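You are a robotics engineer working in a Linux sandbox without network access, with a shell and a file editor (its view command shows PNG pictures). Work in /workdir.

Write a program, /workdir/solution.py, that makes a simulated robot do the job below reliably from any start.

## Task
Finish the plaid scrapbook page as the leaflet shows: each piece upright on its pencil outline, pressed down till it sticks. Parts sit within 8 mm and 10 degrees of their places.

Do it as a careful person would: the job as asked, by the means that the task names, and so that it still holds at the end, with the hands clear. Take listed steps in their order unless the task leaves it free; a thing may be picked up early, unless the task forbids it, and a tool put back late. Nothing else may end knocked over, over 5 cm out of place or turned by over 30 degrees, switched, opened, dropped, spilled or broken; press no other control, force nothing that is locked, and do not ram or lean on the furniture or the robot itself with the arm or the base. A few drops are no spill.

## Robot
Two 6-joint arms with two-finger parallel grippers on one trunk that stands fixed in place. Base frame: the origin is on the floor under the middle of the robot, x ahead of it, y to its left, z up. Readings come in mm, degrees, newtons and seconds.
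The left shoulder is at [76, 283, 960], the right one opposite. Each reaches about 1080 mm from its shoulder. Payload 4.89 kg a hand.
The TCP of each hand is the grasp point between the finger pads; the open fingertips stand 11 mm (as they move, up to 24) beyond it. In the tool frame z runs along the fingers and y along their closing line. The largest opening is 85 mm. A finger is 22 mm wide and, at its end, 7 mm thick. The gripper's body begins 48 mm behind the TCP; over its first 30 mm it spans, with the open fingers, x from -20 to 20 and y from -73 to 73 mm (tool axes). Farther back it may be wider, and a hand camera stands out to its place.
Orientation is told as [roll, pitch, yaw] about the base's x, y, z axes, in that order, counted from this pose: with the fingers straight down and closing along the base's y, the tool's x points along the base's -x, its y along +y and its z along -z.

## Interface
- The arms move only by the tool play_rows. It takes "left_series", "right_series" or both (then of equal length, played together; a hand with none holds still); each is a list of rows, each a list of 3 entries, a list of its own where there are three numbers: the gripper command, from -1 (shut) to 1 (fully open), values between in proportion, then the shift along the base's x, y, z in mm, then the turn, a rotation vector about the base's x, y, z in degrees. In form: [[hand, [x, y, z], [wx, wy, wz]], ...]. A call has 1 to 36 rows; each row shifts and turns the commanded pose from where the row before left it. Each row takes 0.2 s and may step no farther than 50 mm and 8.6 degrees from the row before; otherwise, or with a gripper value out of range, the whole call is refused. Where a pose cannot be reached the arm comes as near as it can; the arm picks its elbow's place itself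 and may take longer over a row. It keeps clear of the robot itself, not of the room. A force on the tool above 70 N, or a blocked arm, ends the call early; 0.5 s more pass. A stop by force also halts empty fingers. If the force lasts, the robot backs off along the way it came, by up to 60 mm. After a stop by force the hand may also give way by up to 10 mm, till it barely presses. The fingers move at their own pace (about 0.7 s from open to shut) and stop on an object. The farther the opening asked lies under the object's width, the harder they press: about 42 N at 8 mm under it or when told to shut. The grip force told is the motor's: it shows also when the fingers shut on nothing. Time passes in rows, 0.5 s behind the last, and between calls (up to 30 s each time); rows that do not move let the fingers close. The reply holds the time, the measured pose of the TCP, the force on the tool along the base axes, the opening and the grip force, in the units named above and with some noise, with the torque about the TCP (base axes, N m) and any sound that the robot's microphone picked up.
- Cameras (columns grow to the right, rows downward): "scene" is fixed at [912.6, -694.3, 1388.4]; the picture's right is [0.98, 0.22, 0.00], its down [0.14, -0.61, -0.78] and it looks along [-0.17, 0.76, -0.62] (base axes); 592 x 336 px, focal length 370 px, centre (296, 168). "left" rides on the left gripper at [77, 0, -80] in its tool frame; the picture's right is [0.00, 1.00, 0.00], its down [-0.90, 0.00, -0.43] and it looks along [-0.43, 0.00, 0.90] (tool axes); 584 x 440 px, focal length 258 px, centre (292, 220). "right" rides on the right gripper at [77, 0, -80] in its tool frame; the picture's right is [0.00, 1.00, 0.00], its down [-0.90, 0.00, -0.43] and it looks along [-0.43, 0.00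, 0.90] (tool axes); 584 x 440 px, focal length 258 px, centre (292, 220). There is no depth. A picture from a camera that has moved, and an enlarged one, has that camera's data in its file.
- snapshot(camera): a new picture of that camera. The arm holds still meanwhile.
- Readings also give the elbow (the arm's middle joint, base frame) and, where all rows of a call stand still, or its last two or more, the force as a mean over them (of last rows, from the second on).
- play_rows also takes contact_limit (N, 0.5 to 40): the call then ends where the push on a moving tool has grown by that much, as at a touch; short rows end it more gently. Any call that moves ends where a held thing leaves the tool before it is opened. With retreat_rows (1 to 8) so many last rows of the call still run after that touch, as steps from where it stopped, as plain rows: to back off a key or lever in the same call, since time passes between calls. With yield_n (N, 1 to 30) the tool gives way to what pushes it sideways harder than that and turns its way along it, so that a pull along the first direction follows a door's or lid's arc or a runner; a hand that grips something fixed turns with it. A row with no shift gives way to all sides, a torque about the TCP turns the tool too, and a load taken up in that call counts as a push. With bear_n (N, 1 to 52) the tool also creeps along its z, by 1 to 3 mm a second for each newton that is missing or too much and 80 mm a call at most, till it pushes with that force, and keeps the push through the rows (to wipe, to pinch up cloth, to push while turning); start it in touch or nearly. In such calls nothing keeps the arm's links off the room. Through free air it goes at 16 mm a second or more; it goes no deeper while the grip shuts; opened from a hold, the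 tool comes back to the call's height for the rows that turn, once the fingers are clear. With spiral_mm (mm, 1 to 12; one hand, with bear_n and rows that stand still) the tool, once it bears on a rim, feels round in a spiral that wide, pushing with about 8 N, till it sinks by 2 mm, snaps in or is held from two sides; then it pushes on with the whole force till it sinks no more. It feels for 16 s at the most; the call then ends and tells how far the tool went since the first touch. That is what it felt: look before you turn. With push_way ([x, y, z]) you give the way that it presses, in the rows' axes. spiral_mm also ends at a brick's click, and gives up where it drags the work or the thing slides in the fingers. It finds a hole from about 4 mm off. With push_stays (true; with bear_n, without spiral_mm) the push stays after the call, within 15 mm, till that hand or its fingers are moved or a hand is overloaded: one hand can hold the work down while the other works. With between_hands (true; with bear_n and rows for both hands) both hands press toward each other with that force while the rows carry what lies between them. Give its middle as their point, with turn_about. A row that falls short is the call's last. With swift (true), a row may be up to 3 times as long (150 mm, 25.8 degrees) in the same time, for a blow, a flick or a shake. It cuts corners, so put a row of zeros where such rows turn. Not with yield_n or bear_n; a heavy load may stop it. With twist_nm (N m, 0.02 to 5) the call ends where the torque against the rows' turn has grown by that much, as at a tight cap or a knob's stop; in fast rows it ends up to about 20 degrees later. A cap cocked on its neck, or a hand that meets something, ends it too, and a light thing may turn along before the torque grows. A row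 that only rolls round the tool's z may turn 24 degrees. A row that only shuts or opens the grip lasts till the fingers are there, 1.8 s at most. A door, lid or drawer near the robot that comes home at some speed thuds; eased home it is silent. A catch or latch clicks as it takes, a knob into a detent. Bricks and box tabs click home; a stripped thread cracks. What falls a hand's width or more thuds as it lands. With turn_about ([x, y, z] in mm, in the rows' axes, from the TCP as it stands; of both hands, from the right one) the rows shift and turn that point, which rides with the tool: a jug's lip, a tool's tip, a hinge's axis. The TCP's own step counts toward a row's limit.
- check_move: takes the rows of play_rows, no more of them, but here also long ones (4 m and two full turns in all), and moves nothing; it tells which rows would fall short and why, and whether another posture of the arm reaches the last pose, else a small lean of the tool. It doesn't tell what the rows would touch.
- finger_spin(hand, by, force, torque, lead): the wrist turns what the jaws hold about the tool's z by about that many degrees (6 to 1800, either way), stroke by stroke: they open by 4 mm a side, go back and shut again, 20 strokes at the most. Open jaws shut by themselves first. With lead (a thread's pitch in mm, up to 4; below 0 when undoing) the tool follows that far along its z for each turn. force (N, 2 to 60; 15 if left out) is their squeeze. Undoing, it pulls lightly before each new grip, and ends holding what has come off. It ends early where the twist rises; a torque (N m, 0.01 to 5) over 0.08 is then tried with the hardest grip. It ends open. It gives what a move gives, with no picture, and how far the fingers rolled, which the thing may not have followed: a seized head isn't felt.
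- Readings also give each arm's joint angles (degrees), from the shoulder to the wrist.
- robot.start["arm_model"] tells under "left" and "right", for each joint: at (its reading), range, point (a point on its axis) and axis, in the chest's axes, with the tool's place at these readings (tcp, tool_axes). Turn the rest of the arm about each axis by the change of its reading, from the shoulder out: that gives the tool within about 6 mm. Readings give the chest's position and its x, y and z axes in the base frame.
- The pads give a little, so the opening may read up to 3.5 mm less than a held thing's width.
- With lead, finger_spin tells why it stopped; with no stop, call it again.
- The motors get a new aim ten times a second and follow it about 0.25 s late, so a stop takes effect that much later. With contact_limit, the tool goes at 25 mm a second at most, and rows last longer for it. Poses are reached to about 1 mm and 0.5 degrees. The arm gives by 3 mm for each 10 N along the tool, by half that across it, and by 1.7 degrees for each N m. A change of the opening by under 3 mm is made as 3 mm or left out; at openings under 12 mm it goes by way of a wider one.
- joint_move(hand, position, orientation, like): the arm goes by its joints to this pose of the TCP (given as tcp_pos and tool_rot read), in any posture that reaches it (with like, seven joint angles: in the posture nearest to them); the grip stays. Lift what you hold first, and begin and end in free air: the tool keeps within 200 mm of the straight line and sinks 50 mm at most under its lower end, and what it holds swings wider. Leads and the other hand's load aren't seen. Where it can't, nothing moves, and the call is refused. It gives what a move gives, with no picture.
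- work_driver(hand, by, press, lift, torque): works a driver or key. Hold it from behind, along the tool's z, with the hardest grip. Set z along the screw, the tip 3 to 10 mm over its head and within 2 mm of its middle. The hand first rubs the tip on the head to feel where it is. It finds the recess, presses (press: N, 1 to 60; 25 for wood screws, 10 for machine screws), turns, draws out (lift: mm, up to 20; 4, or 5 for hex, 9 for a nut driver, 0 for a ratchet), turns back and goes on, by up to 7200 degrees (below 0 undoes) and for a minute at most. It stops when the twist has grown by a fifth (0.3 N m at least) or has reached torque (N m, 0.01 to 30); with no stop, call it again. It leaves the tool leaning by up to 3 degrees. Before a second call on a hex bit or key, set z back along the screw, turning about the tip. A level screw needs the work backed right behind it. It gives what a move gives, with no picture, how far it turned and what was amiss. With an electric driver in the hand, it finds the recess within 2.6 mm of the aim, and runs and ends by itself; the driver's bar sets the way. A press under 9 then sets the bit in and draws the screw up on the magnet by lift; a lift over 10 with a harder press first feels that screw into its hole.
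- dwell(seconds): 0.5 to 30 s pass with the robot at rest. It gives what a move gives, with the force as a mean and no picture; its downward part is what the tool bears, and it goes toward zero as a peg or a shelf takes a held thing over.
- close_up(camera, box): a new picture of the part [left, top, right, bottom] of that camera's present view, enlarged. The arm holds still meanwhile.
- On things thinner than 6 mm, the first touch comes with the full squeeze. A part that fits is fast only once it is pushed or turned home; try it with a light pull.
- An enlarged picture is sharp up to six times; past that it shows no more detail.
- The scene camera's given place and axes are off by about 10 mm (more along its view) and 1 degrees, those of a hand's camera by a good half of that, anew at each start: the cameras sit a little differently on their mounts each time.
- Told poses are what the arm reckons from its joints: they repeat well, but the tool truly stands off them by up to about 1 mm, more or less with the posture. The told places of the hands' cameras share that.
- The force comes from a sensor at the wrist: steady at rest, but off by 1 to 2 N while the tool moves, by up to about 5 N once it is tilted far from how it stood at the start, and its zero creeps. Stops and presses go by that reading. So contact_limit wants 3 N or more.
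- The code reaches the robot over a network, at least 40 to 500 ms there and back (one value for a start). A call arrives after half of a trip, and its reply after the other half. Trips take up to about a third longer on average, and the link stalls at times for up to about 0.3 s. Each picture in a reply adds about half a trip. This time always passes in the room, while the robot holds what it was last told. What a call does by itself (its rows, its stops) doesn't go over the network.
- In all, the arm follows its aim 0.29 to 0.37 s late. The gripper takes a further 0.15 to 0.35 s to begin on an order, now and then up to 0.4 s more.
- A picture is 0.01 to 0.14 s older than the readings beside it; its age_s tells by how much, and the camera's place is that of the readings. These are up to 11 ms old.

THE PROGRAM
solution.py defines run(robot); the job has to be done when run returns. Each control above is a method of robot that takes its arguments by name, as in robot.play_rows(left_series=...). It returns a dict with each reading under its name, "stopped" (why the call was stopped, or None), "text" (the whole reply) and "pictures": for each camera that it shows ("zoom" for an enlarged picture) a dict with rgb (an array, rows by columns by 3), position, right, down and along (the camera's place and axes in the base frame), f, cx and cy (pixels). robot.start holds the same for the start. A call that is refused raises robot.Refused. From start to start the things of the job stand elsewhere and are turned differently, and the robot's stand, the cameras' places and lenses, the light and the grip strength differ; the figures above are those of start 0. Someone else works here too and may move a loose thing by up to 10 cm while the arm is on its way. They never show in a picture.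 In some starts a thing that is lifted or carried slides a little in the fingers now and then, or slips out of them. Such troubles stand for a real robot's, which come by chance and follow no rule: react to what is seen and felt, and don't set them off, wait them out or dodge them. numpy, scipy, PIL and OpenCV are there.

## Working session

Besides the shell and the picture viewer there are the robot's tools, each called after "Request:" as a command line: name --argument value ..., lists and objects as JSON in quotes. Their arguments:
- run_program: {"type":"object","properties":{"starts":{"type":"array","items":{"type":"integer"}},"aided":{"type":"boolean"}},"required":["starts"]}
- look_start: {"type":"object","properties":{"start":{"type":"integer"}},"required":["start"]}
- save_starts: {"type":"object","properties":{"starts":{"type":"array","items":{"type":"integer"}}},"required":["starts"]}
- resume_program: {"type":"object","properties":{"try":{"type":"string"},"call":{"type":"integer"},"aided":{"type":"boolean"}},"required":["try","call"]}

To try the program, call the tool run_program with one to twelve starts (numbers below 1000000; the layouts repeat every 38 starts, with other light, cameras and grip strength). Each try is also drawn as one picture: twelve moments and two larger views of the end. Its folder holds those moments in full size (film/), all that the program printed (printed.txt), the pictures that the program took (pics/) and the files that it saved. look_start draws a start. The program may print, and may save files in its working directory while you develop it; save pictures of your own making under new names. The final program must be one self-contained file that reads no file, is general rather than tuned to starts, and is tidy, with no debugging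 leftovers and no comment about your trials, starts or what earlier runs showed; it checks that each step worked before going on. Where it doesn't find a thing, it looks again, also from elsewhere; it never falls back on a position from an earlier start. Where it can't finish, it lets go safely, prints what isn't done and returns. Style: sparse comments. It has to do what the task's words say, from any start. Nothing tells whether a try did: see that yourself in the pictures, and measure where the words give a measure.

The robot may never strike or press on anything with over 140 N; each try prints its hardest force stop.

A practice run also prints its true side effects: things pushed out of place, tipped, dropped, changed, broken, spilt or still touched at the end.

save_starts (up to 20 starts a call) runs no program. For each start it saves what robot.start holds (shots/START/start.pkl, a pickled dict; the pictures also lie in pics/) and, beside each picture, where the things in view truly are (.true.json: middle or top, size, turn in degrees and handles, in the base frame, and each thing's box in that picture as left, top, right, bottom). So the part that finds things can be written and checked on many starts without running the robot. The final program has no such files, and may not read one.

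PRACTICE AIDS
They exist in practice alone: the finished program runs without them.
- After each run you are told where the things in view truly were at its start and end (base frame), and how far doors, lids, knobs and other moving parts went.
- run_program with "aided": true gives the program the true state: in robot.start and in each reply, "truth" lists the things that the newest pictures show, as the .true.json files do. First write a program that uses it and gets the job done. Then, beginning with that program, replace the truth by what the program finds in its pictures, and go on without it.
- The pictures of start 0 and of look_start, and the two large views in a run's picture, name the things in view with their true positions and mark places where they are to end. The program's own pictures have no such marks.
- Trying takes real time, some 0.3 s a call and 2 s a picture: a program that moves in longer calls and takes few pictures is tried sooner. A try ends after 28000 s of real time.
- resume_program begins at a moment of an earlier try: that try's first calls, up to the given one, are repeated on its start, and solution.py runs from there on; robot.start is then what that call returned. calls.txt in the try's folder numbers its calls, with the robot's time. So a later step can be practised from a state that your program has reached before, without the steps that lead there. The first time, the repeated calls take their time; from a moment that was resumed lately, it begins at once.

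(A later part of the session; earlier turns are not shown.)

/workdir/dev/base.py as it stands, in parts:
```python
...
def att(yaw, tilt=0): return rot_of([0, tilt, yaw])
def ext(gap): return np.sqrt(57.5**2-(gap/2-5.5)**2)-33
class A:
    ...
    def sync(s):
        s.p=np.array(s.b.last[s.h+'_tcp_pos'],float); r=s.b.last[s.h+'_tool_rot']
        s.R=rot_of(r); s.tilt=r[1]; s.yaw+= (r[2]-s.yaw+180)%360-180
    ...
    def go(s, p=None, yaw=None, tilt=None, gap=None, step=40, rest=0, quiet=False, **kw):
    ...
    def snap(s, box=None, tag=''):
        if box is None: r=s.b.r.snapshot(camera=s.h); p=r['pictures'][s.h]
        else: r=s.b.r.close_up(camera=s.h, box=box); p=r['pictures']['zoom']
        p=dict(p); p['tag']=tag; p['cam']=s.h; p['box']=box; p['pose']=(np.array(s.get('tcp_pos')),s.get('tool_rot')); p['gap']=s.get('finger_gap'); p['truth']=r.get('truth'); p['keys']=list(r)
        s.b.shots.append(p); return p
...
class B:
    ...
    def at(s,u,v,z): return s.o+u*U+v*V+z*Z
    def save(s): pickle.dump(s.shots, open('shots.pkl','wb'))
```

View /workdir/pics/a.png

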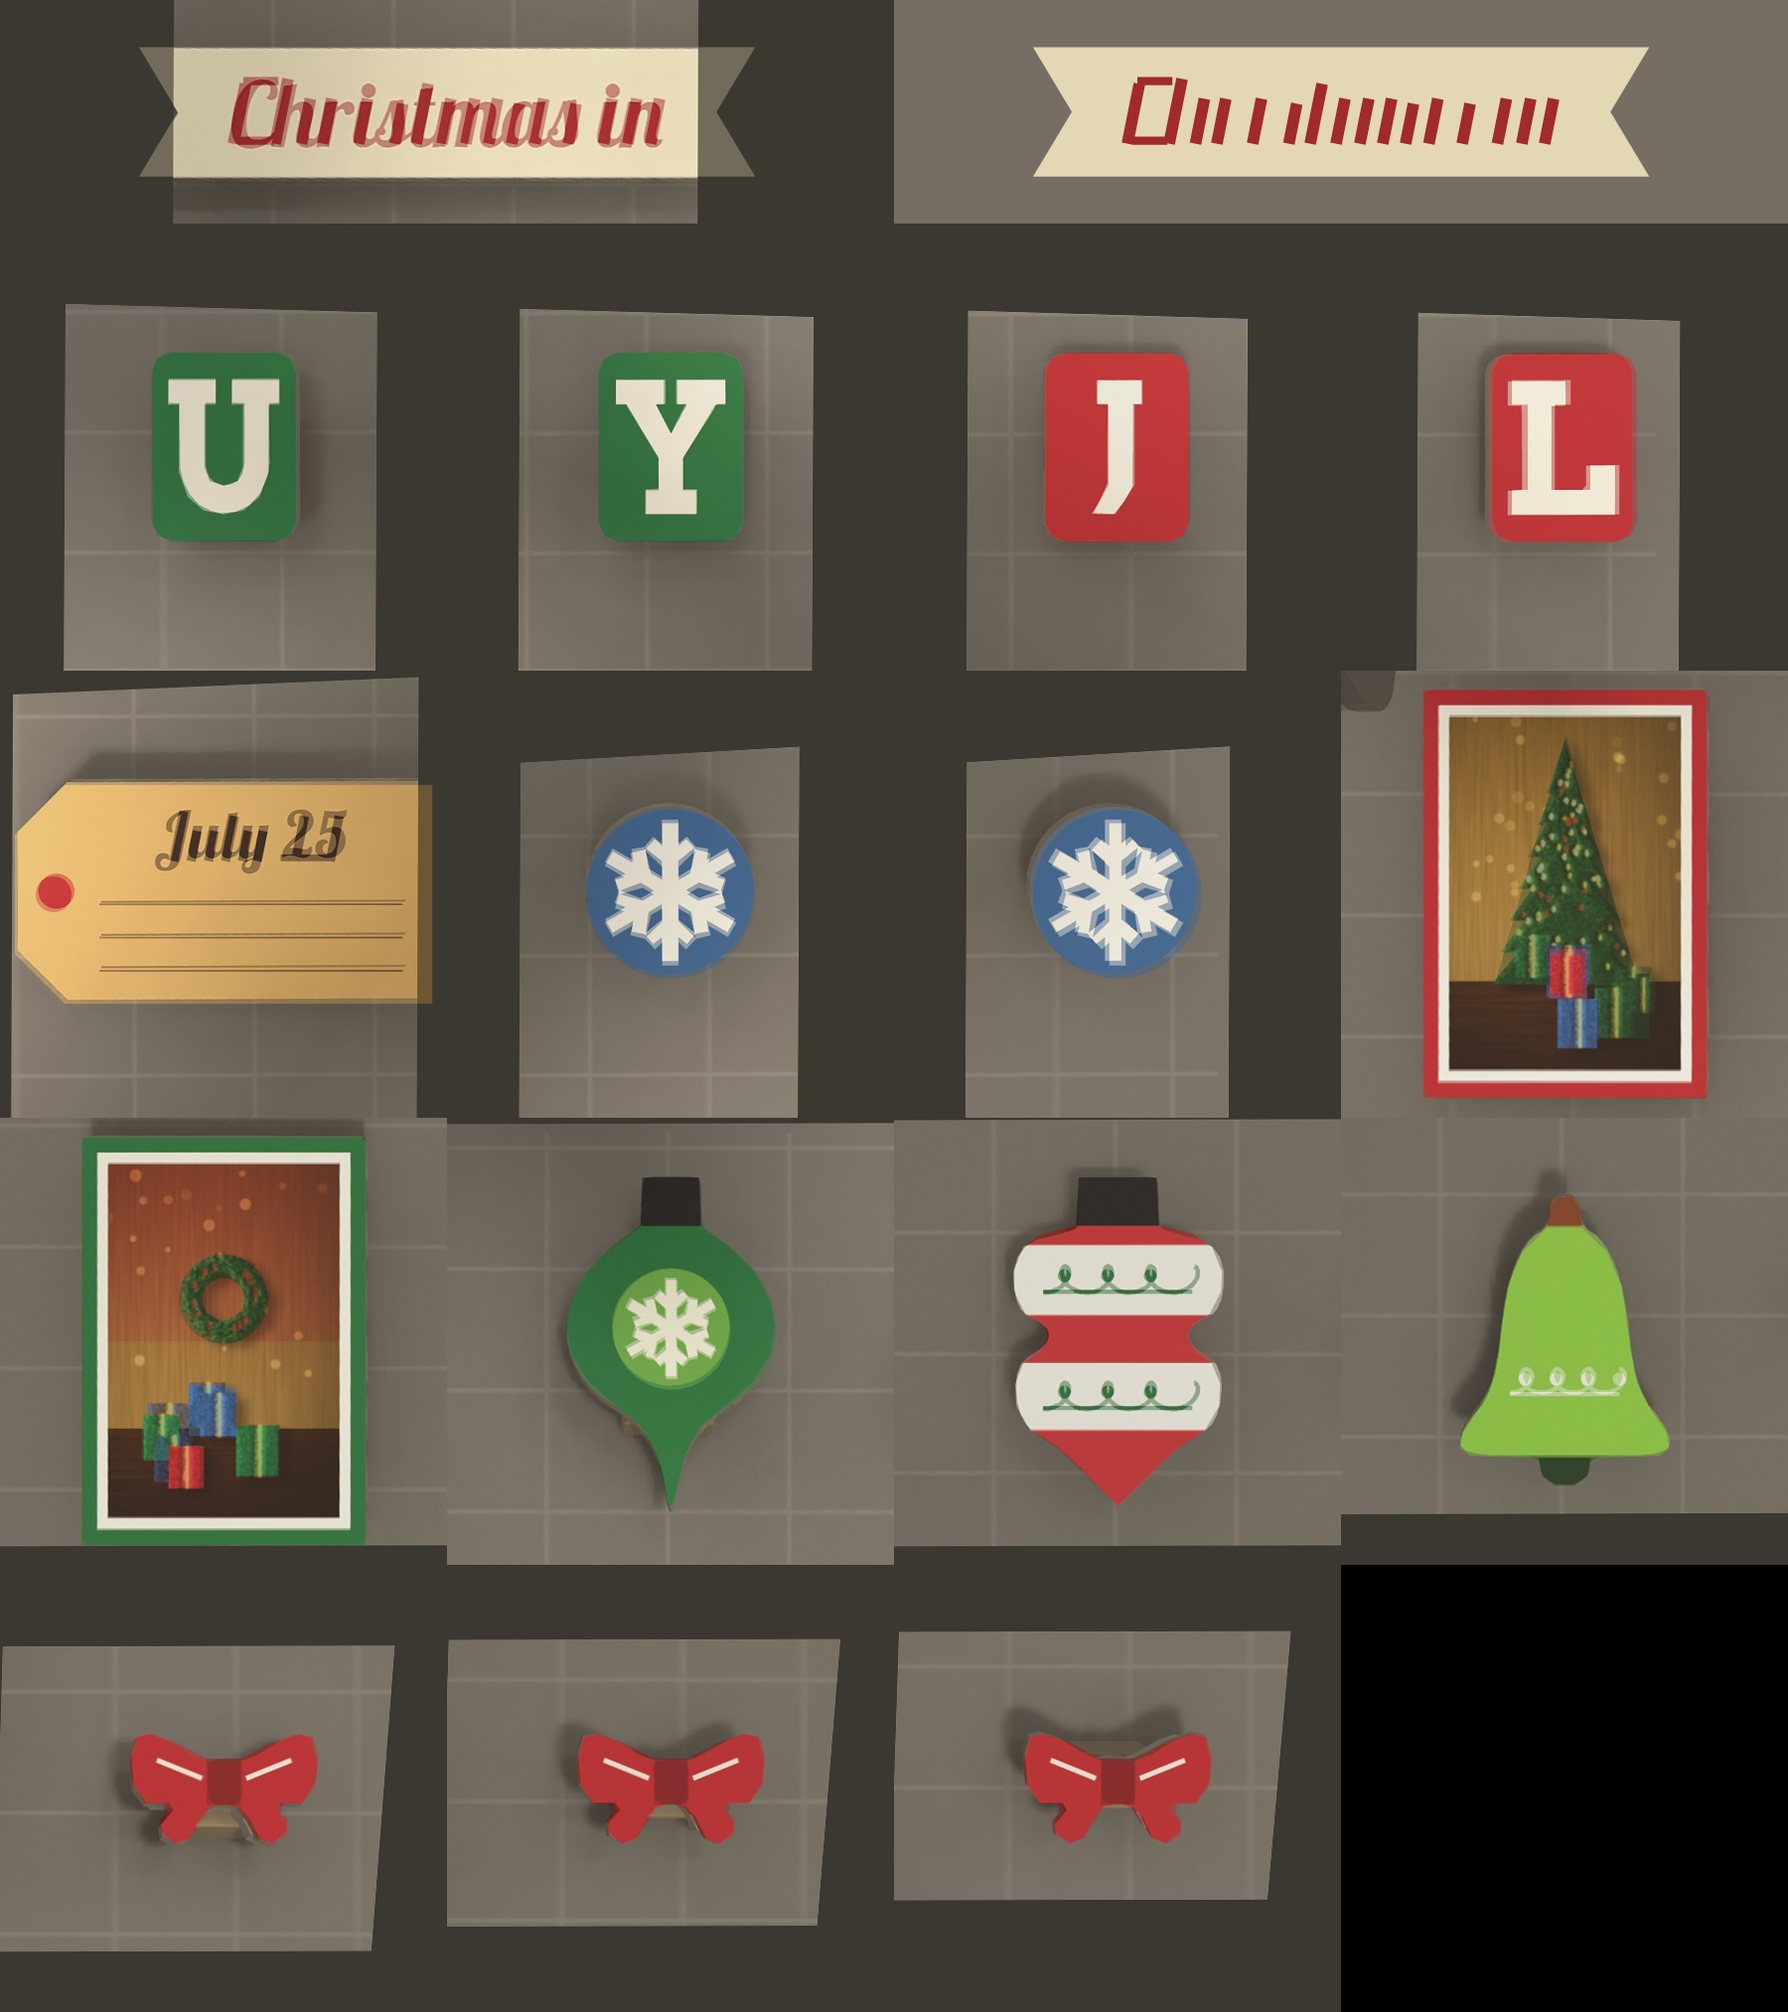

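View /workdir/pics/b.png

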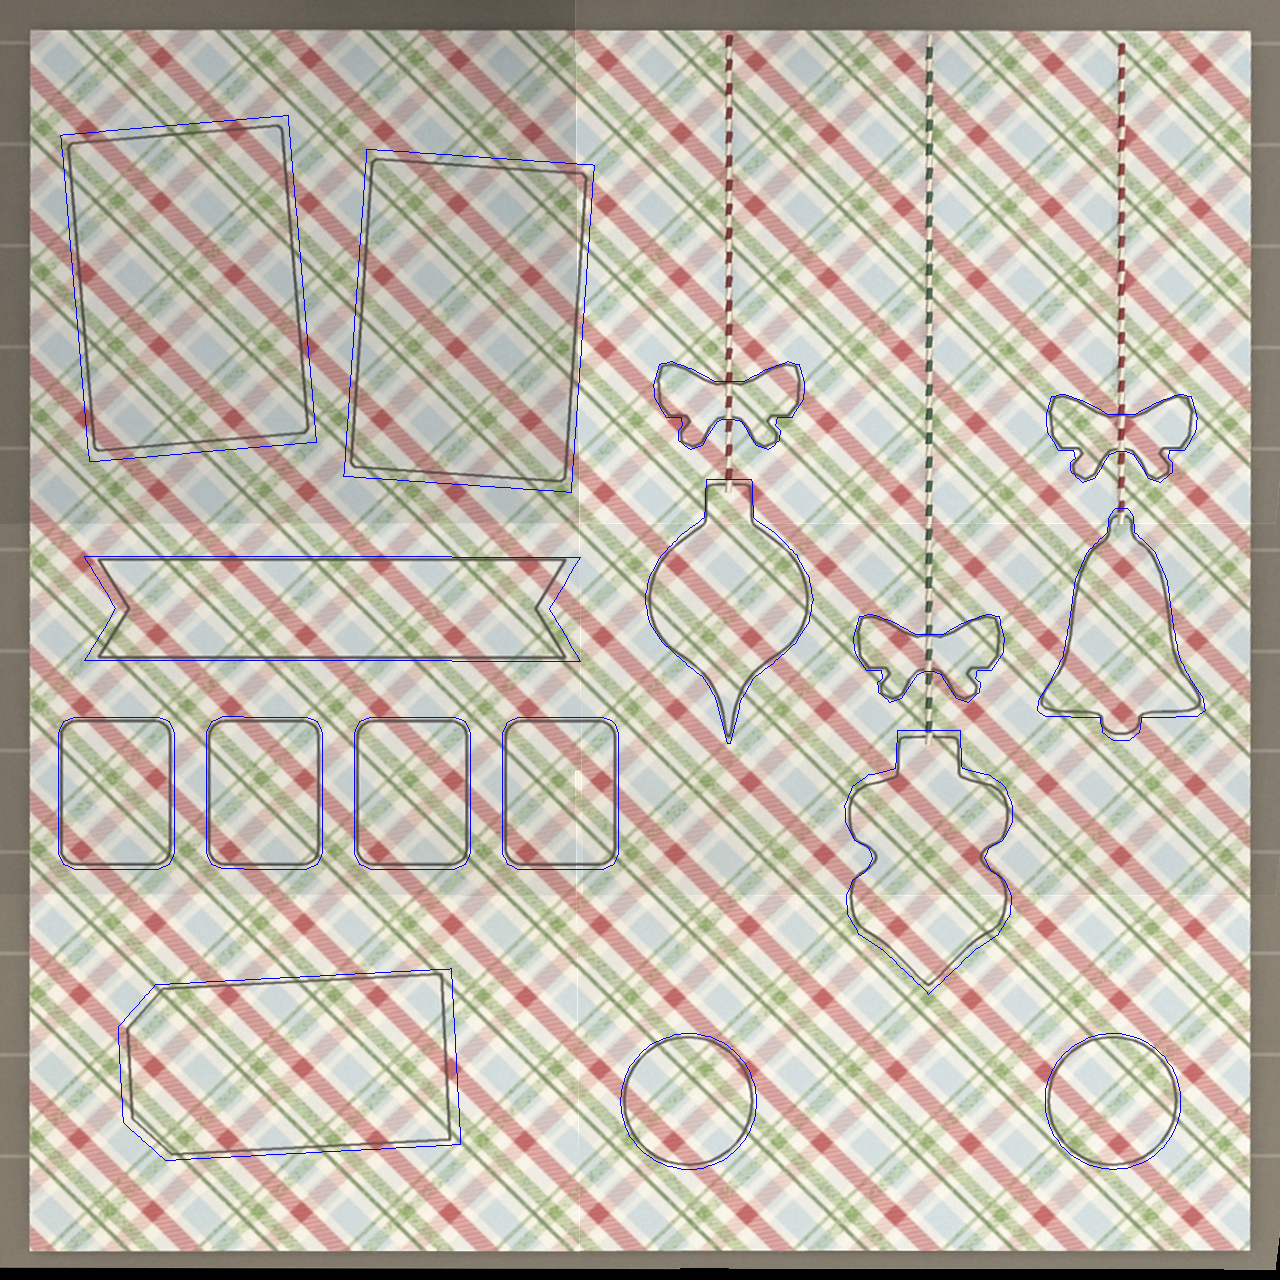

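```bash
cd /workdir; cat > dev/e4.py <<'E'
def tr(a,name):
    p=a.snap(tag=name)
    out=[]
    for t in p['truth']:
        if name in t['name']:
            d=np.array(t['centre'])-a.b.o; out.append((round(d@U,1),round(d@V,1),t['centre'][2],t['yaw']+45,t['tilt'],t['foot_top_z']))
    print('   TRUTH',name,out)
def tipz(gap,tilt=0): return ext(gap)*np.cos(np.radians(tilt))+9.7*abs(np.sin(np.radians(tilt)))
def run(robot):
    b=B(robot); L,R=b.L,b.Rt
    R.go([400,-330,1100],0,0,quiet=True)
    a=L
    for name,src,dst,ang,W,forces in (('snapshot',(-370,75),(-113,88),5,57,(0,3,6,10,15,20,30,40)),('bauble',(-270,108),(22,10.5),0,42,(0,4,8,12,16,20,30,40))):
        a.go(b.at(*src,80),45,0,gap=W+12,quiet=True); tr(a,name)
        a.go(b.at(*src,10.5-4+tipz(W)),step=15,rest=1)
        a.go(gap=W-4,rest=1); tr(a,name)
        a.go(b.at(*src,55),step=10); tr(a,name)
        a.go(b.at(*dst,55),45+ang,step=25,rest=1); tr(a,name)
        a.go(b.at(*dst,tipz(W)+6),step=10)
        a.go(b.at(*dst,tipz(W)-3),step=1,contact_limit=3); tr(a,name)
        z=a.p[2]-b.o[2]
        for F in forces:
            if F:
                a.go(gap=W+5,rest=1,quiet=True)
                a.go(b.at(*dst,45),quiet=True)
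                a.go(gap=0,quiet=True)
                a.go(b.at(*dst,5+24.2+1.5),step=8,quiet=True)
                print('PRESS',F)
                a.go(rest=5,bear_n=F); a.sync()
                a.go(b.at(*dst,45),quiet=True)
                a.go(gap=W+6,quiet=True); tr(a,name)
                a.go(b.at(*dst,tipz(W)+1.2),step=8,quiet=True)
                a.go(gap=W-4,rest=1)
            r=a.go(a.p+[0,0,4],step=.7,contact_limit=3)
            tr(a,name)
            if r['stopped']: break
            a.go(b.at(*dst,tipz(W)-3),step=1,contact_limit=3)
        a.go(gap=W+5,rest=1)
        a.go(b.at(*dst,80),quiet=True); tr(a,name)
    b.save()
E
cat dev/base.py dev/e4.py > solution.py
```

```text
(no output)
```

Request:
run_program --starts '[0]' --aided true

```text
start 0: the program ran to its end; ended at 204 s after 152 calls; force stops 0; side effects: none; picture: runs/008_start0/film.png
truly, at the start (base frame, mm): chipboard bauble middle [601.0, 325.0, 755.0], turned -45.0 degrees; striped ornament middle [527.0, 251.0, 755.0], turned -45.0 degrees; chipboard bell middle [453.0, 177.0, 755.0], turned -45.0 degrees; chipboard bow middle [647.0, 272.0, 755.0], turned -45.0 degrees; chipboard bow middle [576.0, 201.0, 755.0], turned -45.0 degrees; chipboard bow middle [505.0, 131.0, 755.0], turned -45.0 degrees; matted snapshot middle [509.0, 375.0, 755.0], turned -45.0 degrees; matted snapshot middle [407.0, 272.0, 755.0], turned -45.0 degrees; title banner middle [1008.0, -74.0, 755.0], turned -45.0 degrees; letter j tile middle [969.0, -163.0, 755.0], turned -45.0 degrees; letter u tile middle [877.0, -71.0, 755.0], turned -45.0 degrees; letter l tile middle [1015.0, -209.0, 755.0], turned -45.0 degrees; letter y tile middle [923.0, -117.0, 755.0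], turned -45.0 degrees; date tag middle [824.0, -166.0, 755.0], turned -45.0 degrees; snowflake disc middle [891.0, -233.0, 755.0], turned -45.0 degrees; snowflake disc middle [939.0, -281.0, 755.0], turned -45.0 degrees
truly, at the end (base frame, mm): chipboard bauble middle [739.0, 49.0, 750.0], turned -45.0 degrees; striped ornament middle [527.0, 251.0, 755.0], turned -45.0 degrees; chipboard bell middle [453.0, 177.0, 755.0], turned -45.0 degrees; chipboard bow middle [647.0, 272.0, 755.0], turned -45.0 degrees; chipboard bow middle [576.0, 201.0, 755.0], turned -45.0 degrees; chipboard bow middle [506.0, 131.0, 755.0], turned -45.0 degrees; matted snapshot middle [703.0, 200.0, 750.0], turned -40.0 degrees; matted snapshot middle [407.0, 272.0, 755.0], turned -45.0 degrees; title banner middle [1008.0, -74.0, 755.0], turned -45.0 degrees; letter j tile middle [969.0, -163.0, 755.0], turned -45.0 degrees; letter u tile middle [877.0, -71.0, 755.0], turned -45.0 degrees; letter l tile middle [1015.0, -209.0, 755.0], turned -45.0 degrees; letter y tile middle [923.0, -117.0, 755.0], turned -45.0 degrees; date tag middle [824.0, -166.0, 755.0], turned -45.0 degrees; snowflake disc middle [891.0, -233.0, 755.0], turned -45.0 degrees; snowflake disc middle [939.0, -281.0, 755.0], turned -45.0 degrees
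66.9] 45.0 0.0 -> [741.7, 52.2, 769.7] [0.1, -0.3, 45.1] F [0.3, 0.2, 0.2] gap 41.4 19.8 stopped in row 3 (left hand): the force on the tool changed by as much []
PRESS 20
left t 153.5 to [741.1  52.2 778.2] 45.1 -0.3 -> [740.9, 52.5, 775.8] [0.0, -0.3, 45.0] F [-4.8, 3.0, 20.1] gap 0.0 32.2  []
   TRUTH bauble [(np.float64(22.8), np.float64(6.8), 750.0, 0.0, 0, [748.0, 753.0])]
left t 161.1 to [741.1  52.2 771.1] 45.0 -0.3 -> [741.2, 52.1, 769.6] [-0.2, -0.3, 45.0] F [-1.2, 2.7, 15.7] gap 41.4 19.8  []
left t 163.1 to [741.1  52.2 775.1] 45.0 -0.3 -> [741.2, 52.1, 769.7] [-0.2, -0.3, 45.0] F [0.9, 1.5, 7.9] gap 41.4 19.8  []
   TRUTH bauble [(np.float64(22.8), np.float64(6.8), 750.0, 0.0, 0, [748.0, 753.0])]
left t 164.6 to [741.1  52.2 766.9] 45.0 -0.3 -> [741.2, 52.0, 769.8] [-0.1, -0.2, 45.1] F [0.6, 0.2, 0.3] gap 41.4 19.7 stopped in row 3 (left hand): the force on the tool changed by as much []
PRESS 30
left t 172.3 to [741.1  52.2 778.2] 45.1 -0.2 -> [741.0, 52.3, 775.6] [-0.4, -0.2, 45.0] F [-7.3, 2.3, 29.4] gap 0.0 31.9  []
   TRUTH bauble [(np.float64(22.8), np.float64(6.8), 750.0, 0.0, 0, [748.0, 753.0])]
left t 178.6 to [741.1  52.2 771.1] 45.0 -0.2 -> [743.0, 50.7, 769.4] [0.0, -0.2, 44.9] F [0.3, -0.4, 24.4] gap 41.4 19.7  []
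left t 180.6 to [741.1  52.2 775.1] 45.0 -0.2 -> [742.9, 50.8, 769.4] [0.1, -0.1, 44.9] F [2.3, -1.4, 16.6] gap 41.4 19.6  []
   TRUTH bauble [(np.float64(24.2), np.float64(6.8), 750.0, 0.0, 0, [748.0, 753.0])]
left t 182.3 to [741.1  52.2 766.9] 45.0 -0.2 -> [741.6, 51.4, 769.7] [0.0, -0.1, 45.0] F [1.0, -0.6, 1.5] gap 41.4 19.2 stopped in row 4 (left hand): the force on the tool changed by as much []
PRESS 40
left t 189.6 to [741.1  52.2 778.2] 45.0 -0.1 -> [740.2, 53.3, 775.5] [0.4, -0.3, 44.9] F [-10.8, 5.8, 39.5] gap 0.0 32.4  []
   TRUTH bauble [(np.float64(22.8), np.float64(6.8), 750.0, 0.0, 0, [748.0, 753.0])]
left t 198.1 to [741.1  52.2 771.1] 44.9 -0.3 -> [742.7, 51.8, 769.2] [-0.2, -0.2, 44.9] F [-5.5, 2.7, 35.0] gap 41.4 20.1  []
left t 200.2 to [741.1  52.2 775.1] 44.9 -0.3 -> [742.7, 51.8, 769.7] [-0.1, -0.2, 44.9] F [1.3, 0.8, 2.9] gap 41.4 18.2 stopped in row 6 (left hand): the force on the tool changed by as much []
   TRUTH bauble [(np.float64(23.5), np.float64(7.5), 751.0, 0.0, 0, [748.0, 753.0])]
left t 202.2 to [742.7  51.8 769.7] 44.9 -0.2 -> [741.3, 52.4, 768.7] [0.2, 0.2, 44.9] F [0.1, 0.2, 0.3] gap 47.5 0.1  []
   TRUTH bauble [(np.float64(22.8), np.float64(6.8), 750.0, 0.0, 0, [748.0, 753.0])]
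```

```bash
cd /workdir; cat runs/008_start0/printed.txt | cut -c1-330
```

```text
   TRUTH snapshot [(np.float64(-370.3), np.float64(74.6), 755.0, 0.0, 0, [753.0, 758.0]), (np.float64(-369.6), np.float64(-70.3), 755.0, 0.0, 0, [753.0, 758.0])]
left t 5.9 to [509.5 375.  773.7] 45 0 -> [509.1, 375.3, 773.6] [0.1, 0.3, 44.9] F [0.0, 0.4, 0.3] gap 69.2 0.1  []
left t 7.8 to [509.5 375.  773.7] 45 0 -> [509.1, 375.2, 773.9] [0.0, 0.2, 44.9] F [0.1, 0.3, -0.1] gap 57.4 19.7  []
   TRUTH snapshot [(np.float64(-370.3), np.float64(74.6), 756.0, 0.0, 0, [753.0, 758.0]), (np.float64(-369.6), np.float64(-70.3), 755.0, 0.0, 0, [753.0, 758.0])]
left t 9.4 to [509.5 375.  802.5] 45 0 -> [509.3, 375.2, 802.1] [0.0, 0.3, 44.9] F [0.1, 0.6, -0.6] gap 57.4 20.0  []
   TRUTH snapshot [(np.float64(-370.3), np.float64(74.6), 784.0, 0.0, 0, [782.0, 787.0]), (np.float64(-369.6), np.float64(-70.3), 755.0, 0.0, 0, [753.0, 758.0])]
left t 12.8 to [700.4 202.5 802.5] 50 0 -> [700.4, 202.4, 802.1] [0.0, -0.1, 49.9] F [-0.1, 0.8, -0.2] gap 57.4 20.5  []
   TRUTH snapshot [(np.float64(-112.2), np.float64(88.1), 784.0, 5.0, 0, [781.0, 787.0]), (np.float64(-369.6), np.float64(-70.3), 755.0, 0.0, 0, [753.0, 758.0])]
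left t 14.6 to [700.4 202.5 773.2] 50 0 -> [700.6, 202.5, 772.7] [-0.1, -0.1, 50.0] F [0.3, -0.1, -0.1] gap 57.4 20.4  []
left t 16.6 to [700.4 202.5 764.2] 50 0 -> [700.7, 202.3, 768.7] [-0.1, 0.0, 50.0] F [0.8, 0.4, 0.9] gap 57.4 20.9 stopped in row 7 (left hand): the force on the tool changed by as much []
   TRUTH snapshot [(np.float64(-112.2), np.float64(88.1), 750.0, 5.0, 0, [748.0, 753.0]), (np.float64(-369.6), np.float64(-70.3), 755.0, 0.0, 0, [753.0, 758.0])]
left t 18.8 to [700.7 202.3 772.7] 50.0 0.0 -> [700.7, 202.0, 772.7] [-0.1, -0.1, 50.0] F [-0.4, 0.5, -0.3] gap 57.4 20.2  []
   TRUTH snapshot [(np.float64(-112.2), np.float64(88.1), 755.0, 5.0, 0, [752.0, 757.0]), (np.float64(-369.6), np.float64(-70.3), 755.0, 0.0, 0, [753.0, 758.0])]
left t 21.1 to [700.4 202.5 764.2] 50.0 0.0 -> [700.5, 202.2, 768.6] [-0.1, -0.1, 50.0] F [-0.2, 0.3, 0.3] gap 57.4 20.5 stopped in row 7 (left hand): the force on the tool changed by as much []
PRESS 3
left t 29.1 to [700.4 202.5 778.2] 50.0 -0.1 -> [700.8, 202.3, 776.1] [0.2, 0.3, 49.9] F [-0.3, 0.6, 2.7] gap 0.0 31.9  []
   TRUTH snapshot [(np.float64(-112.2), np.float64(88.1), 750.0, 5.0, 0, [748.0, 753.0]), (np.float64(-369.6), np.float64(-70.3), 755.0, 0.0, 0, [753.0, 758.0])]
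left t 35.2 to [700.4 202.5 768.4] 49.9 0.3 -> [700.5, 203.4, 768.2] [-0.1, -0.1, 49.9] F [0.4, -0.1, 0.5] gap 57.4 20.3  []
left t 37.2 to [700.4 202.5 772.4] 49.9 0.3 -> [700.6, 203.3, 772.1] [-0.1, -0.1, 49.9] F [0.0, 0.6, -0.2] gap 57.4 19.6  []
   TRUTH snapshot [(np.float64(-112.9), np.float64(87.4), 754.0, 5.0, 0, [752.0, 757.0]), (np.float64(-369.6), np.float64(-70.3), 755.0, 0.0, 0, [753.0, 758.0])]
left t 39.5 to [700.4 202.5 764.2] 49.9 0.3 -> [700.4, 203.3, 768.1] [-0.1, -0.1, 49.9] F [0.3, 0.2, -1.0] gap 57.4 19.7 stopped in row 6 (left hand): the force on the tool changed by as much []
PRESS 6
left t 47.1 to [700.4 202.5 778.2] 49.9 -0.1 -> [700.3, 201.9, 776.2] [-0.1, 0.0, 49.9] F [-1.6, 0.0, 6.5] gap 0.0 32.1  []
   TRUTH snapshot [(np.float64(-112.9), np.float64(87.4), 750.0, 5.0, 0, [748.0, 753.0]), (np.float64(-369.6), np.float64(-70.3), 755.0, 0.0, 0, [753.0, 758.0])]
left t 53.1 to [700.4 202.5 768.4] 49.9 0.0 -> [700.4, 202.5, 767.2] [0.0, 0.2, 49.9] F [-0.1, -0.7, 3.4] gap 57.4 20.1  []
left t 54.1 to [700.4 202.5 772.4] 49.9 0.0 -> [700.2, 202.5, 767.2] [0.0, 0.2, 49.9] F [0.0, 0.3, 1.0] gap 57.4 20.0 stopped in row 1 (left hand): the force on the tool changed by as much []
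   TRUTH snapshot [(np.float64(-112.9), np.float64(87.4), 750.0, 5.0, 0, [748.0, 753.0]), (np.float64(-369.6), np.float64(-70.3), 755.0, 0.0, 0, [753.0, 758.0])]
left t 55.9 to [700.2 202.5 767.2] 49.9 0.2 -> [700.3, 202.5, 767.2] [0.0, 0.2, 49.9] F [0.3, 0.4, 0.1] gap 61.9 0.2  []
   TRUTH snapshot [(np.float64(-112.9), np.float64(87.4), 750.0, 5.0, 0, [748.0, 753.0]), (np.float64(-369.6), np.float64(-70.3), 755.0, 0.0, 0, [753.0, 758.0])]
   TRUTH bauble [(np.float64(-269.9), np.float64(104.3), 755.0, 0.0, 0, [753.0, 758.0])]
left t 60.9 to [603.5 327.6 776.4] 45 0 -> [603.5, 328.1, 775.8] [0.3, -0.1, 45.1] F [0.0, 0.5, 0.3] gap 54.0 0.1  []
left t 62.7 to [603.5 327.6 776.4] 45 0 -> [603.5, 328.2, 775.8] [0.3, -0.1, 45.1] F [0.0, 0.5, 0.2] gap 41.4 20.4  []
   TRUTH bauble [(np.float64(-271.3), np.float64(104.3), 756.0, 0.0, 0, [753.0, 758.0])]
left t 64.3 to [603.5 327.6 802.5] 45 0 -> [603.3, 328.5, 802.5] [0.3, -0.1, 45.1] F [0.0, 0.4, -1.0] gap 41.4 20.2  []
   TRUTH bauble [(np.float64(-271.3), np.float64(104.3), 782.0, 0.0, 0, [780.0, 785.0])]
left t 68.1 to [741.1  52.2 802.5] 45 0 -> [740.5, 52.0, 802.2] [0.3, -0.1, 45.1] F [0.0, 0.8, 0.4] gap 41.4 20.7  []
   TRUTH bauble [(np.float64(22.1), np.float64(6.1), 782.0, 0.0, 0, [779.0, 784.0])]
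left t 69.8 to [741.1  52.2 775.9] 45 0 -> [741.2, 52.3, 775.4] [0.3, -0.1, 45.1] F [-0.2, 0.2, 0.0] gap 41.4 20.0  []
left t 71.8 to [741.1  52.2 766.9] 45 0 -> [740.9, 52.3, 770.5] [0.3, -0.1, 45.1] F [0.2, 0.5, 0.4] gap 41.4 19.7 stopped in row 7 (left hand): the force on the tool changed by as much []
   TRUTH bauble [(np.float64(22.1), np.float64(6.1), 751.0, 0.0, 0, [748.0, 753.0])]
left t 74.0 to [740.9  52.3 774.5] 45.1 -0.1 -> [741.3, 52.3, 774.3] [0.2, -0.1, 45.1] F [0.3, 0.2, -1.9] gap 41.4 20.3  []
   TRUTH bauble [(np.float64(22.1), np.float64(6.1), 754.0, 0.0, 0, [752.0, 757.0])]
left t 76.6 to [741.1  52.2 766.9] 45.1 -0.1 -> [741.2, 52.1, 770.4] [0.3, -0.1, 45.1] F [0.3, 0.4, 0.3] gap 41.4 20.0 stopped in row 7 (left hand): the force on the tool changed by as much []
PRESS 4
left t 84.2 to [741.1  52.2 778.2] 45.1 -0.1 -> [741.2, 52.1, 775.9] [-0.4, -0.2, 45.1] F [-1.0, 1.0, 4.7] gap 0.0 32.1  []
   TRUTH bauble [(np.float64(22.8), np.float64(6.8), 750.0, 0.0, 0, [748.0, 753.0])]
left t 90.3 to [741.1  52.2 771.1] 45.1 -0.2 -> [741.4, 52.9, 769.7] [0.0, -0.2, 45.1] F [0.0, 0.3, -0.1] gap 41.4 19.7  []
left t 92.3 to [741.1  52.2 775.1] 45.1 -0.2 -> [741.1, 52.9, 773.7] [0.0, -0.2, 45.1] F [-0.2, 0.4, -0.4] gap 41.4 20.4  []
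   TRUTH bauble [(np.float64(21.4), np.float64(6.8), 754.0, 0.0, 0, [752.0, 757.0])]
left t 94.5 to [741.1  52.2 766.9] 45.1 -0.2 -> [741.0, 52.9, 769.9] [0.0, -0.2, 45.1] F [-0.1, 0.5, 0.7] gap 41.4 19.9 stopped in row 6 (left hand): the force on the tool changed by as much []
PRESS 8
left t 102.0 to [741.1  52.2 778.2] 45.1 -0.2 -> [740.9, 51.7, 775.9] [0.0, -0.1, 45.1] F [-1.9, 1.4, 8.2] gap 0.0 32.0  []
   TRUTH bauble [(np.float64(22.1), np.float64(6.1), 751.0, 0.0, 0, [748.0, 753.0])]
left t 107.9 to [741.1  52.2 771.1] 45.1 -0.1 -> [741.2, 52.7, 769.7] [0.0, 0.0, 45.1] F [-0.5, 0.8, 4.7] gap 41.4 20.0  []
left t 109.9 to [741.1  52.2 775.1] 45.1 -0.1 -> [741.2, 52.7, 771.3] [-0.1, 0.0, 45.1] F [0.3, 0.4, -1.0] gap 41.4 20.2  []
   TRUTH bauble [(np.float64(22.1), np.float64(6.1), 752.0, 0.0, 0, [749.0, 755.0])]
left t 112.0 to [741.1  52.2 766.9] 45.1 -0.1 -> [741.6, 52.5, 769.8] [0.0, 0.0, 45.1] F [0.1, 0.0, 0.4] gap 41.4 19.8 stopped in row 6 (left hand): the force on the tool changed by as much []
PRESS 12
left t 119.5 to [741.1  52.2 778.2] 45.1 0.0 -> [740.9, 52.4, 775.9] [-0.1, 0.0, 45.1] F [-3.5, 1.4, 12.3] gap 0.0 32.0  []
   TRUTH bauble [(np.float64(22.8), np.float64(6.8), 750.0, 0.0, 0, [748.0, 753.0])]
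left t 125.2 to [741.1  52.2 771.1] 45.1 0.0 -> [741.4, 52.2, 769.5] [0.0, 0.0, 45.0] F [-2.0, 1.2, 9.0] gap 41.4 19.9  []
left t 127.2 to [741.1  52.2 775.1] 45.1 0.0 -> [741.4, 52.2, 769.6] [0.0, 0.0, 45.0] F [0.4, 0.3, 0.3] gap 41.4 20.1  []
   TRUTH bauble [(np.float64(22.8), np.float64(6.8), 750.0, 0.0, 0, [748.0, 753.0])]
left t 128.9 to [741.1  52.2 766.9] 45.1 0.0 -> [741.4, 52.2, 769.6] [0.0, 0.0, 45.0] F [0.5, -0.1, 0.4] gap 41.4 19.9 stopped in row 4 (left hand): the force on the tool changed by as much []
PRESS 16
left t 136.2 to [741.1  52.2 778.2] 45.0 0.0 -> [740.6, 51.6, 775.7] [0.0, 0.0, 45.0] F [-4.1, 2.5, 16.0] gap 0.0 32.0  []
   TRUTH bauble [(np.float64(22.8), np.float64(6.8), 750.0, 0.0, 0, [748.0, 753.0])]
left t 142.4 to [741.1  52.2 771.1] 45.0 0.0 -> [742.1, 51.9, 769.7] [0.0, -0.2, 45.0] F [0.3, -0.2, 11.4] gap 41.4 19.6  []
left t 144.3 to [741.1  52.2 775.1] 45.0 0.0 -> [741.7, 52.1, 769.8] [0.1, -0.3, 45.1] F [1.5, -0.6, 3.3] gap 41.4 20.0  []
   TRUTH bauble [(np.float64(22.8), np.float64(6.8), 751.0, 0.0, 0, [748.0, 753.0])]
left t 145.8 to [741.1  52.2 766.9] 45.0 0.0 -> [741.7, 52.2, 769.7] [0.1, -0.3, 45.1] F [0.3, 0.2, 0.2] gap 41.4 19.8 stopped in row 3 (left hand): the force on the tool changed by as much []
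PRESS 20
left t 153.5 to [741.1  52.2 778.2] 45.1 -0.3 -> [740.9, 52.5, 775.8] [0.0, -0.3, 45.0] F [-4.8, 3.0, 20.1] gap 0.0 32.2  []
   TRUTH bauble [(np.float64(22.8), np.float64(6.8), 750.0, 0.0, 0, [748.0, 753.0])]
left t 161.1 to [741.1  52.2 771.1] 45.0 -0.3 -> [741.2, 52.1, 769.6] [-0.2, -0.3, 45.0] F [-1.2, 2.7, 15.7] gap 41.4 19.8  []
left t 163.1 to [741.1  52.2 775.1] 45.0 -0.3 -> [741.2, 52.1, 769.7] [-0.2, -0.3, 45.0] F [0.9, 1.5, 7.9] gap 41.4 19.8  []
   TRUTH bauble [(np.float64(22.8), np.float64(6.8), 750.0, 0.0, 0, [748.0, 753.0])]
left t 164.6 to [741.1  52.2 766.9] 45.0 -0.3 -> [741.2, 52.0, 769.8] [-0.1, -0.2, 45.1] F [0.6, 0.2, 0.3] gap 41.4 19.7 stopped in row 3 (left hand): the force on the tool changed by as much []
PRESS 30
left t 172.3 to [741.1  52.2 778.2] 45.1 -0.2 -> [741.0, 52.3, 775.6] [-0.4, -0.2, 45.0] F [-7.3, 2.3, 29.4] gap 0.0 31.9  []
   TRUTH bauble [(np.float64(22.8), np.float64(6.8), 750.0, 0.0, 0, [748.0, 753.0])]
left t 178.6 to [741.1  52.2 771.1] 45.0 -0.2 -> [743.0, 50.7, 769.4] [0.0, -0.2, 44.9] F [0.3, -0.4, 24.4] gap 41.4 19.7  []
left t 180.6 to [741.1  52.2 775.1] 45.0 -0.2 -> [742.9, 50.8, 769.4] [0.1, -0.1, 44.9] F [2.3, -1.4, 16.6] gap 41.4 19.6  []
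   TRUTH bauble [(np.float64(24.2), np.float64(6.8), 750.0, 0.0, 0, [748.0, 753.0])]
left t 182.3 to [741.1  52.2 766.9] 45.0 -0.2 -> [741.6, 51.4, 769.7] [0.0, -0.1, 45.0] F [1.0, -0.6, 1.5] gap 41.4 19.2 stopped in row 4 (left hand): the force on the tool changed by as much []
PRESS 40
left t 189.6 to [741.1  52.2 778.2] 45.0 -0.1 -> [740.2, 53.3, 775.5] [0.4, -0.3, 44.9] F [-10.8, 5.8, 39.5] gap 0.0 32.4  []
   TRUTH bauble [(np.float64(22.8), np.float64(6.8), 750.0, 0.0, 0, [748.0, 753.0])]
left t 198.1 to [741.1  52.2 771.1] 44.9 -0.3 -> [742.7, 51.8, 769.2] [-0.2, -0.2, 44.9] F [-5.5, 2.7, 35.0] gap 41.4 20.1  []
left t 200.2 to [741.1  52.2 775.1] 44.9 -0.3 -> [742.7, 51.8, 769.7] [-0.1, -0.2, 44.9] F [1.3, 0.8, 2.9] gap 41.4 18.2 stopped in row 6 (left hand): the force on the tool changed by as much []
   TRUTH bauble [(np.float64(23.5), np.float64(7.5), 751.0, 0.0, 0, [748.0, 753.0])]
left t 202.2 to [742.7  51.8 769.7] 44.9 -0.2 -> [741.3, 52.4, 768.7] [0.2, 0.2, 44.9] F [0.1, 0.2, 0.3] gap 47.5 0.1  []
   TRUTH bauble [(np.float64(22.8), np.float64(6.8), 750.0, 0.0, 0, [748.0, 753.0])]
```

```bash
cd /workdir; cat > dev/util.py <<'E'
np.set_printoptions(legacy='1.25')
def tr(a,name):
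    p=a.snap(tag=name)
    out=[]
    for t in p['truth']:
        if name in t['name']:
            d=np.array(t['centre'])-a.b.o; out.append((round(d@U,1),round(d@V,1),t['centre'][2],t['yaw']+45,t['tilt'],t['foot_top_z']))
    print('   TRUTH',name,out)
    return out
def tipz(gap,tilt=0): return ext(gap)*np.cos(np.radians(tilt))+9.7*abs(np.sin(np.radians(tilt)))
E
cat > dev/e5.py <<'E'
def run(robot):
    b=B(robot); L,R=b.L,b.Rt
    R.go([400,-330,1100],0,0,quiet=True)
    a=L
    for name,src,dst,ang,W,forces in (('snapshot',(-370,75),(-113,88),5,57,(5,8,12,16,20,30,40)),('bell',(-270,-125),(120,-16),0,42,(5,8,12,16,20,30,40)),('bow',(-200,104),(22,63),0,38,(5,8,12,16,20,30,40))):
        a.go(b.at(*src,80),45,0,gap=W+12,quiet=True); tr(a,name)
        a.go(b.at(*src,10.5-4+tipz(W)),step=15,rest=1,quiet=True)
        a.go(gap=W-4,rest=1)
        a.go(b.at(*src,55),step=10,quiet=True)
        a.go(b.at(*dst,55),45+ang,step=25,rest=1,quiet=True); tr(a,name)
        a.go(b.at(*dst,tipz(W)+6),step=10,quiet=True)
        a.go(b.at(*dst,tipz(W)-3),step=1,contact_limit=3); t=tr(a,name)
        mid=[x for x in t if abs(x[0]-dst[0])<10][0][:2]
        for F in forces:
            a.go(gap=W+5,rest=1,quiet=True)
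            a.go(b.at(*mid,45),quiet=True)
            a.go(gap=0,quiet=True)
            a.go(b.at(*mid,5+24.2+1.5),step=8,quiet=True)
            print('PRESS',F)
            a.go(rest=5,bear_n=F); a.sync()
            a.go(b.at(*dst,60),quiet=True)
            a.go(gap=W+6,quiet=True); a.sync()
            a.go(b.at(*dst,tipz(W)+1.5),step=8,quiet=True)
            a.go(gap=W-4,rest=1)
            r=a.go(a.p+[0,0,5],step=.7,contact_limit=3)
            tr(a,name)
            if r['stopped']:
                for lim in (6,10,15,25):
                    r=a.go(a.p+[0,0,12],step=1,contact_limit=lim); tr(a,name)
                    if not r['stopped']: break
                a.go(b.at(*dst,tipz(W)-3),step=1,contact_limit=3)
                break
            a.go(b.at(*dst,tipz(W)-3),step=1,contact_limit=3,quiet=True)
        a.go(gap=W+5,rest=1)
        a.go(b.at(*dst,80),quiet=True); tr(a,name)
    L.go(b.at(0,0,200),quiet=True); L.go([400,330,1100],0,0,quiet=True)
    a=R
    def tcp(c,z,yaw,tilt,gap):
        Rm=att(yaw,tilt); return b.at(*c,z)-Rm@[-9.7*.5*(tilt>0),0,ext(gap)]*[1,1,0]+Z*tipz(gap,tilt)
    a.go(b.at(100,0,150),90,0,gap=60,quiet=True)
    yaw,tilt=165,36
    a.go(tcp((300,110),50,yaw,tilt,26),yaw,tilt,rest=1); tr(a,'banner')
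    a.go(tcp((300,110),6,yaw,tilt,26),step=10,rest=1); tr(a,'banner')
    a.go(gap=22,rest=2); tr(a,'banner')
    a.go(rest=5); tr(a,'banner')
    a.go(gap=0,rest=2); tr(a,'banner')
    a.go(tcp((300,110),30,yaw,tilt,26),step=10,rest=1); tr(a,'banner')
    a.go(tcp((-77,8),30,135,tilt,26),135,step=25,rest=1); tr(a,'banner')
    a.go(tcp((-77,8),6,135,tilt,26),step=10,rest=1)
    a.go(a.p-9*Z,step=1,contact_limit=3); tr(a,'banner')
    a.go(gap=34,rest=1)
    a.go(a.p+50*Z); tr(a,'banner')
    b.save()
E
cat dev/base.py dev/util.py dev/e5.py > solution.py
```

```text
(no output)
```

Request:
run_program --starts '[0]' --aided true

```text
start 0: the program ran to its end; ended at 373 s after 247 calls; force stops 0; side effects: lay banner is still touched; picture: runs/009_start0/film.png
truly, at the start (base frame, mm): chipboard bauble middle [601.0, 325.0, 755.0], turned -45.0 degrees; striped ornament middle [527.0, 251.0, 755.0], turned -45.0 degrees; chipboard bell middle [453.0, 177.0, 755.0], turned -45.0 degrees; chipboard bow middle [647.0, 272.0, 755.0], turned -45.0 degrees; chipboard bow middle [576.0, 201.0, 755.0], turned -45.0 degrees; chipboard bow middle [505.0, 131.0, 755.0], turned -45.0 degrees; matted snapshot middle [509.0, 375.0, 755.0], turned -45.0 degrees; matted snapshot middle [407.0, 272.0, 755.0], turned -45.0 degrees; title banner middle [1008.0, -74.0, 755.0], turned -45.0 degrees; letter j tile middle [969.0, -163.0, 755.0], turned -45.0 degrees; letter u tile middle [877.0, -71.0, 755.0], turned -45.0 degrees; letter l tile middle [1015.0, -209.0, 755.0], turned -45.0 degrees; letter y tile middle [923.0, -117.0, 755.0], turned -45.0 degrees; date tag middle [824.0, -166.0, 755.0], turned -45.0 degrees; snowflake disc middle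 [891.0, -233.0, 755.0], turned -45.0 degrees; snowflake disc middle [939.0, -281.0, 755.0], turned -45.0 degrees
truly, at the end (base frame, mm): chipboard bauble middle [601.0, 325.0, 755.0], turned -45.0 degrees; striped ornament middle [527.0, 251.0, 755.0], turned -45.0 degrees; chipboard bell middle [804.0, -18.0, 751.0], turned -45.0 degrees; chipboard bow middle [775.0, 86.0, 750.0], turned -45.0 degrees; chipboard bow middle [576.0, 201.0, 755.0], turned -45.0 degrees; chipboard bow middle [506.0, 131.0, 755.0], turned -45.0 degrees; matted snapshot middle [698.0, 204.0, 750.0], turned -40.0 degrees; matted snapshot middle [407.0, 272.0, 755.0], turned -45.0 degrees; title banner middle [687.0, 128.0, 811.0], turned -46.0 degrees; letter j tile middle [969.0, -163.0, 755.0], turned -45.0 degrees; letter u tile middle [877.0, -71.0, 755.0], turned -45.0 degrees; letter l tile middle [1015.0, -209.0, 755.0], turned -45.0 degrees; letter y tile middle [923.0, -117.0, 755.0], turned -45.0 degrees; date tag middle [824.0, -166.0, 755.0], turned -45.0 degrees; snowflake disc middle [891.0, -233.0, 755.0], turned -45.0 degrees; snowflake disc middle [939.0, -281.0, 755.0], turned -45.0 degrees
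 F [-0.3, 0.7, -0.4] gap 37.6 19.9  []
   TRUTH bow [(22.1, 58.4, 755.0, 0.0, 0, [752.0, 757.0]), (-199.9, -1.0, 755.0, 0.0, 0, [753.0, 758.0]), (-199.9, -100.0, 755.0, 0.0, 0, [753.0, 758.0])]
left t 338.0 to [778.5  89.6 772.4] 45.1 -0.2 -> [778.5, 89.6, 772.4] [0.0, -0.2, 45.1] F [-0.3, 0.5, 0.4] gap 43.7 0.1  []
   TRUTH bow [(22.1, 58.4, 750.0, 0.0, 0, [748.0, 753.0]), (-199.9, -1.0, 755.0, 0.0, 0, [753.0, 758.0]), (-199.9, -100.0, 755.0, 0.0, 0, [753.0, 758.0])]
right t 351.4 to [998.2 -71.4 822.6] 165 36 -> [998.0, -72.0, 822.4] [0.1, 36.1, 165.1] F [1.5, 0.8, 0.1] gap 60.4 0.1  []
   TRUTH banner [(300.0, 110.0, 755.0, 0.0, 0, [753.0, 758.0])]
right t 353.6 to [998.2 -71.4 778.6] 165 36 -> [998.1, -71.7, 778.6] [0.1, 36.2, 165.0] F [1.5, 0.8, 0.6] gap 60.4 0.0  []
   TRUTH banner [(300.0, 110.0, 755.0, 0.0, 0, [753.0, 758.0])]
right t 355.8 to [998.2 -71.4 778.6] 165 36 -> [997.7, -71.9, 780.7] [0.2, 36.2, 165.0] F [0.7, 0.5, 3.7] gap 22.4 0.4  []
   TRUTH banner [(305.0, 105.1, 756.0, 12.0, 20, [746.0, 767.0])]
right t 358.1 to [998.2 -71.4 778.6] 165 36 -> [997.8, -72.1, 780.6] [0.2, 36.2, 165.0] F [0.8, 0.1, 3.6] gap 22.4 0.8  []
   TRUTH banner [(305.0, 105.1, 756.0, 11.0, 21, [746.0, 766.0])]
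right t 360.4 to [998.2 -71.4 778.6] 165 36 -> [997.7, -72.6, 786.0] [0.3, 36.4, 164.9] F [-1.8, -1.7, 12.3] gap 9.5 39.1  []
   TRUTH banner [(307.8, 100.8, 756.0, 10.0, 41, [745.0, 767.0])]
right t 362.1 to [998.2 -71.4 802.6] 165 36 -> [998.2, -71.8, 802.4] [0.0, 35.9, 164.9] F [1.5, 1.2, -0.2] gap 5.7 28.5  []
   TRUTH banner [(306.4, 109.3, 767.0, 24.0, 77, [752.0, 782.0])]
right t 366.6 to [662.1 127.7 802.6] 135 36 -> [662.3, 127.3, 802.5] [0.2, 35.9, 135.0] F [1.3, 0.7, -0.2] gap 5.7 28.2  []
   TRUTH banner [(-71.2, 4.6, 767.0, -5.0, 79, [753.0, 781.0])]
right t 368.4 to [662.1 127.7 778.6] 135 36 -> [664.5, 129.3, 795.1] [-0.8, 36.6, 134.4] F [4.3, 0.8, 30.9] gap 6.1 27.9  []
right t 369.8 to [662.1 127.7 769.6] 135 36 -> [664.4, 129.7, 795.7] [-1.0, 36.8, 134.3] F [1.3, 0.8, 2.2] gap 5.7 28.6 stopped in row 4 (right hand): the force on the tool changed by as muc []
   TRUTH banner [(-71.2, 8.9, 761.0, -4.0, 80, [748.0, 774.0])]
right t 371.3 to [664.4 129.7 795.7] 134.3 36.8 -> [664.7, 129.1, 794.6] [-0.1, 36.5, 134.1] F [1.2, 1.4, 0.1] gap 33.8 0.0  []
right t 372.5 to [664.4 129.7 845.7] 134.3 36.8 -> [665.3, 129.8, 844.6] [-0.2, 36.4, 134.1] F [1.3, 1.3, -0.6] gap 33.8 0.0  []
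   TRUTH banner [(-69.8, 25.9, 811.0, -1.0, 89, [798.0, 824.0])]
```

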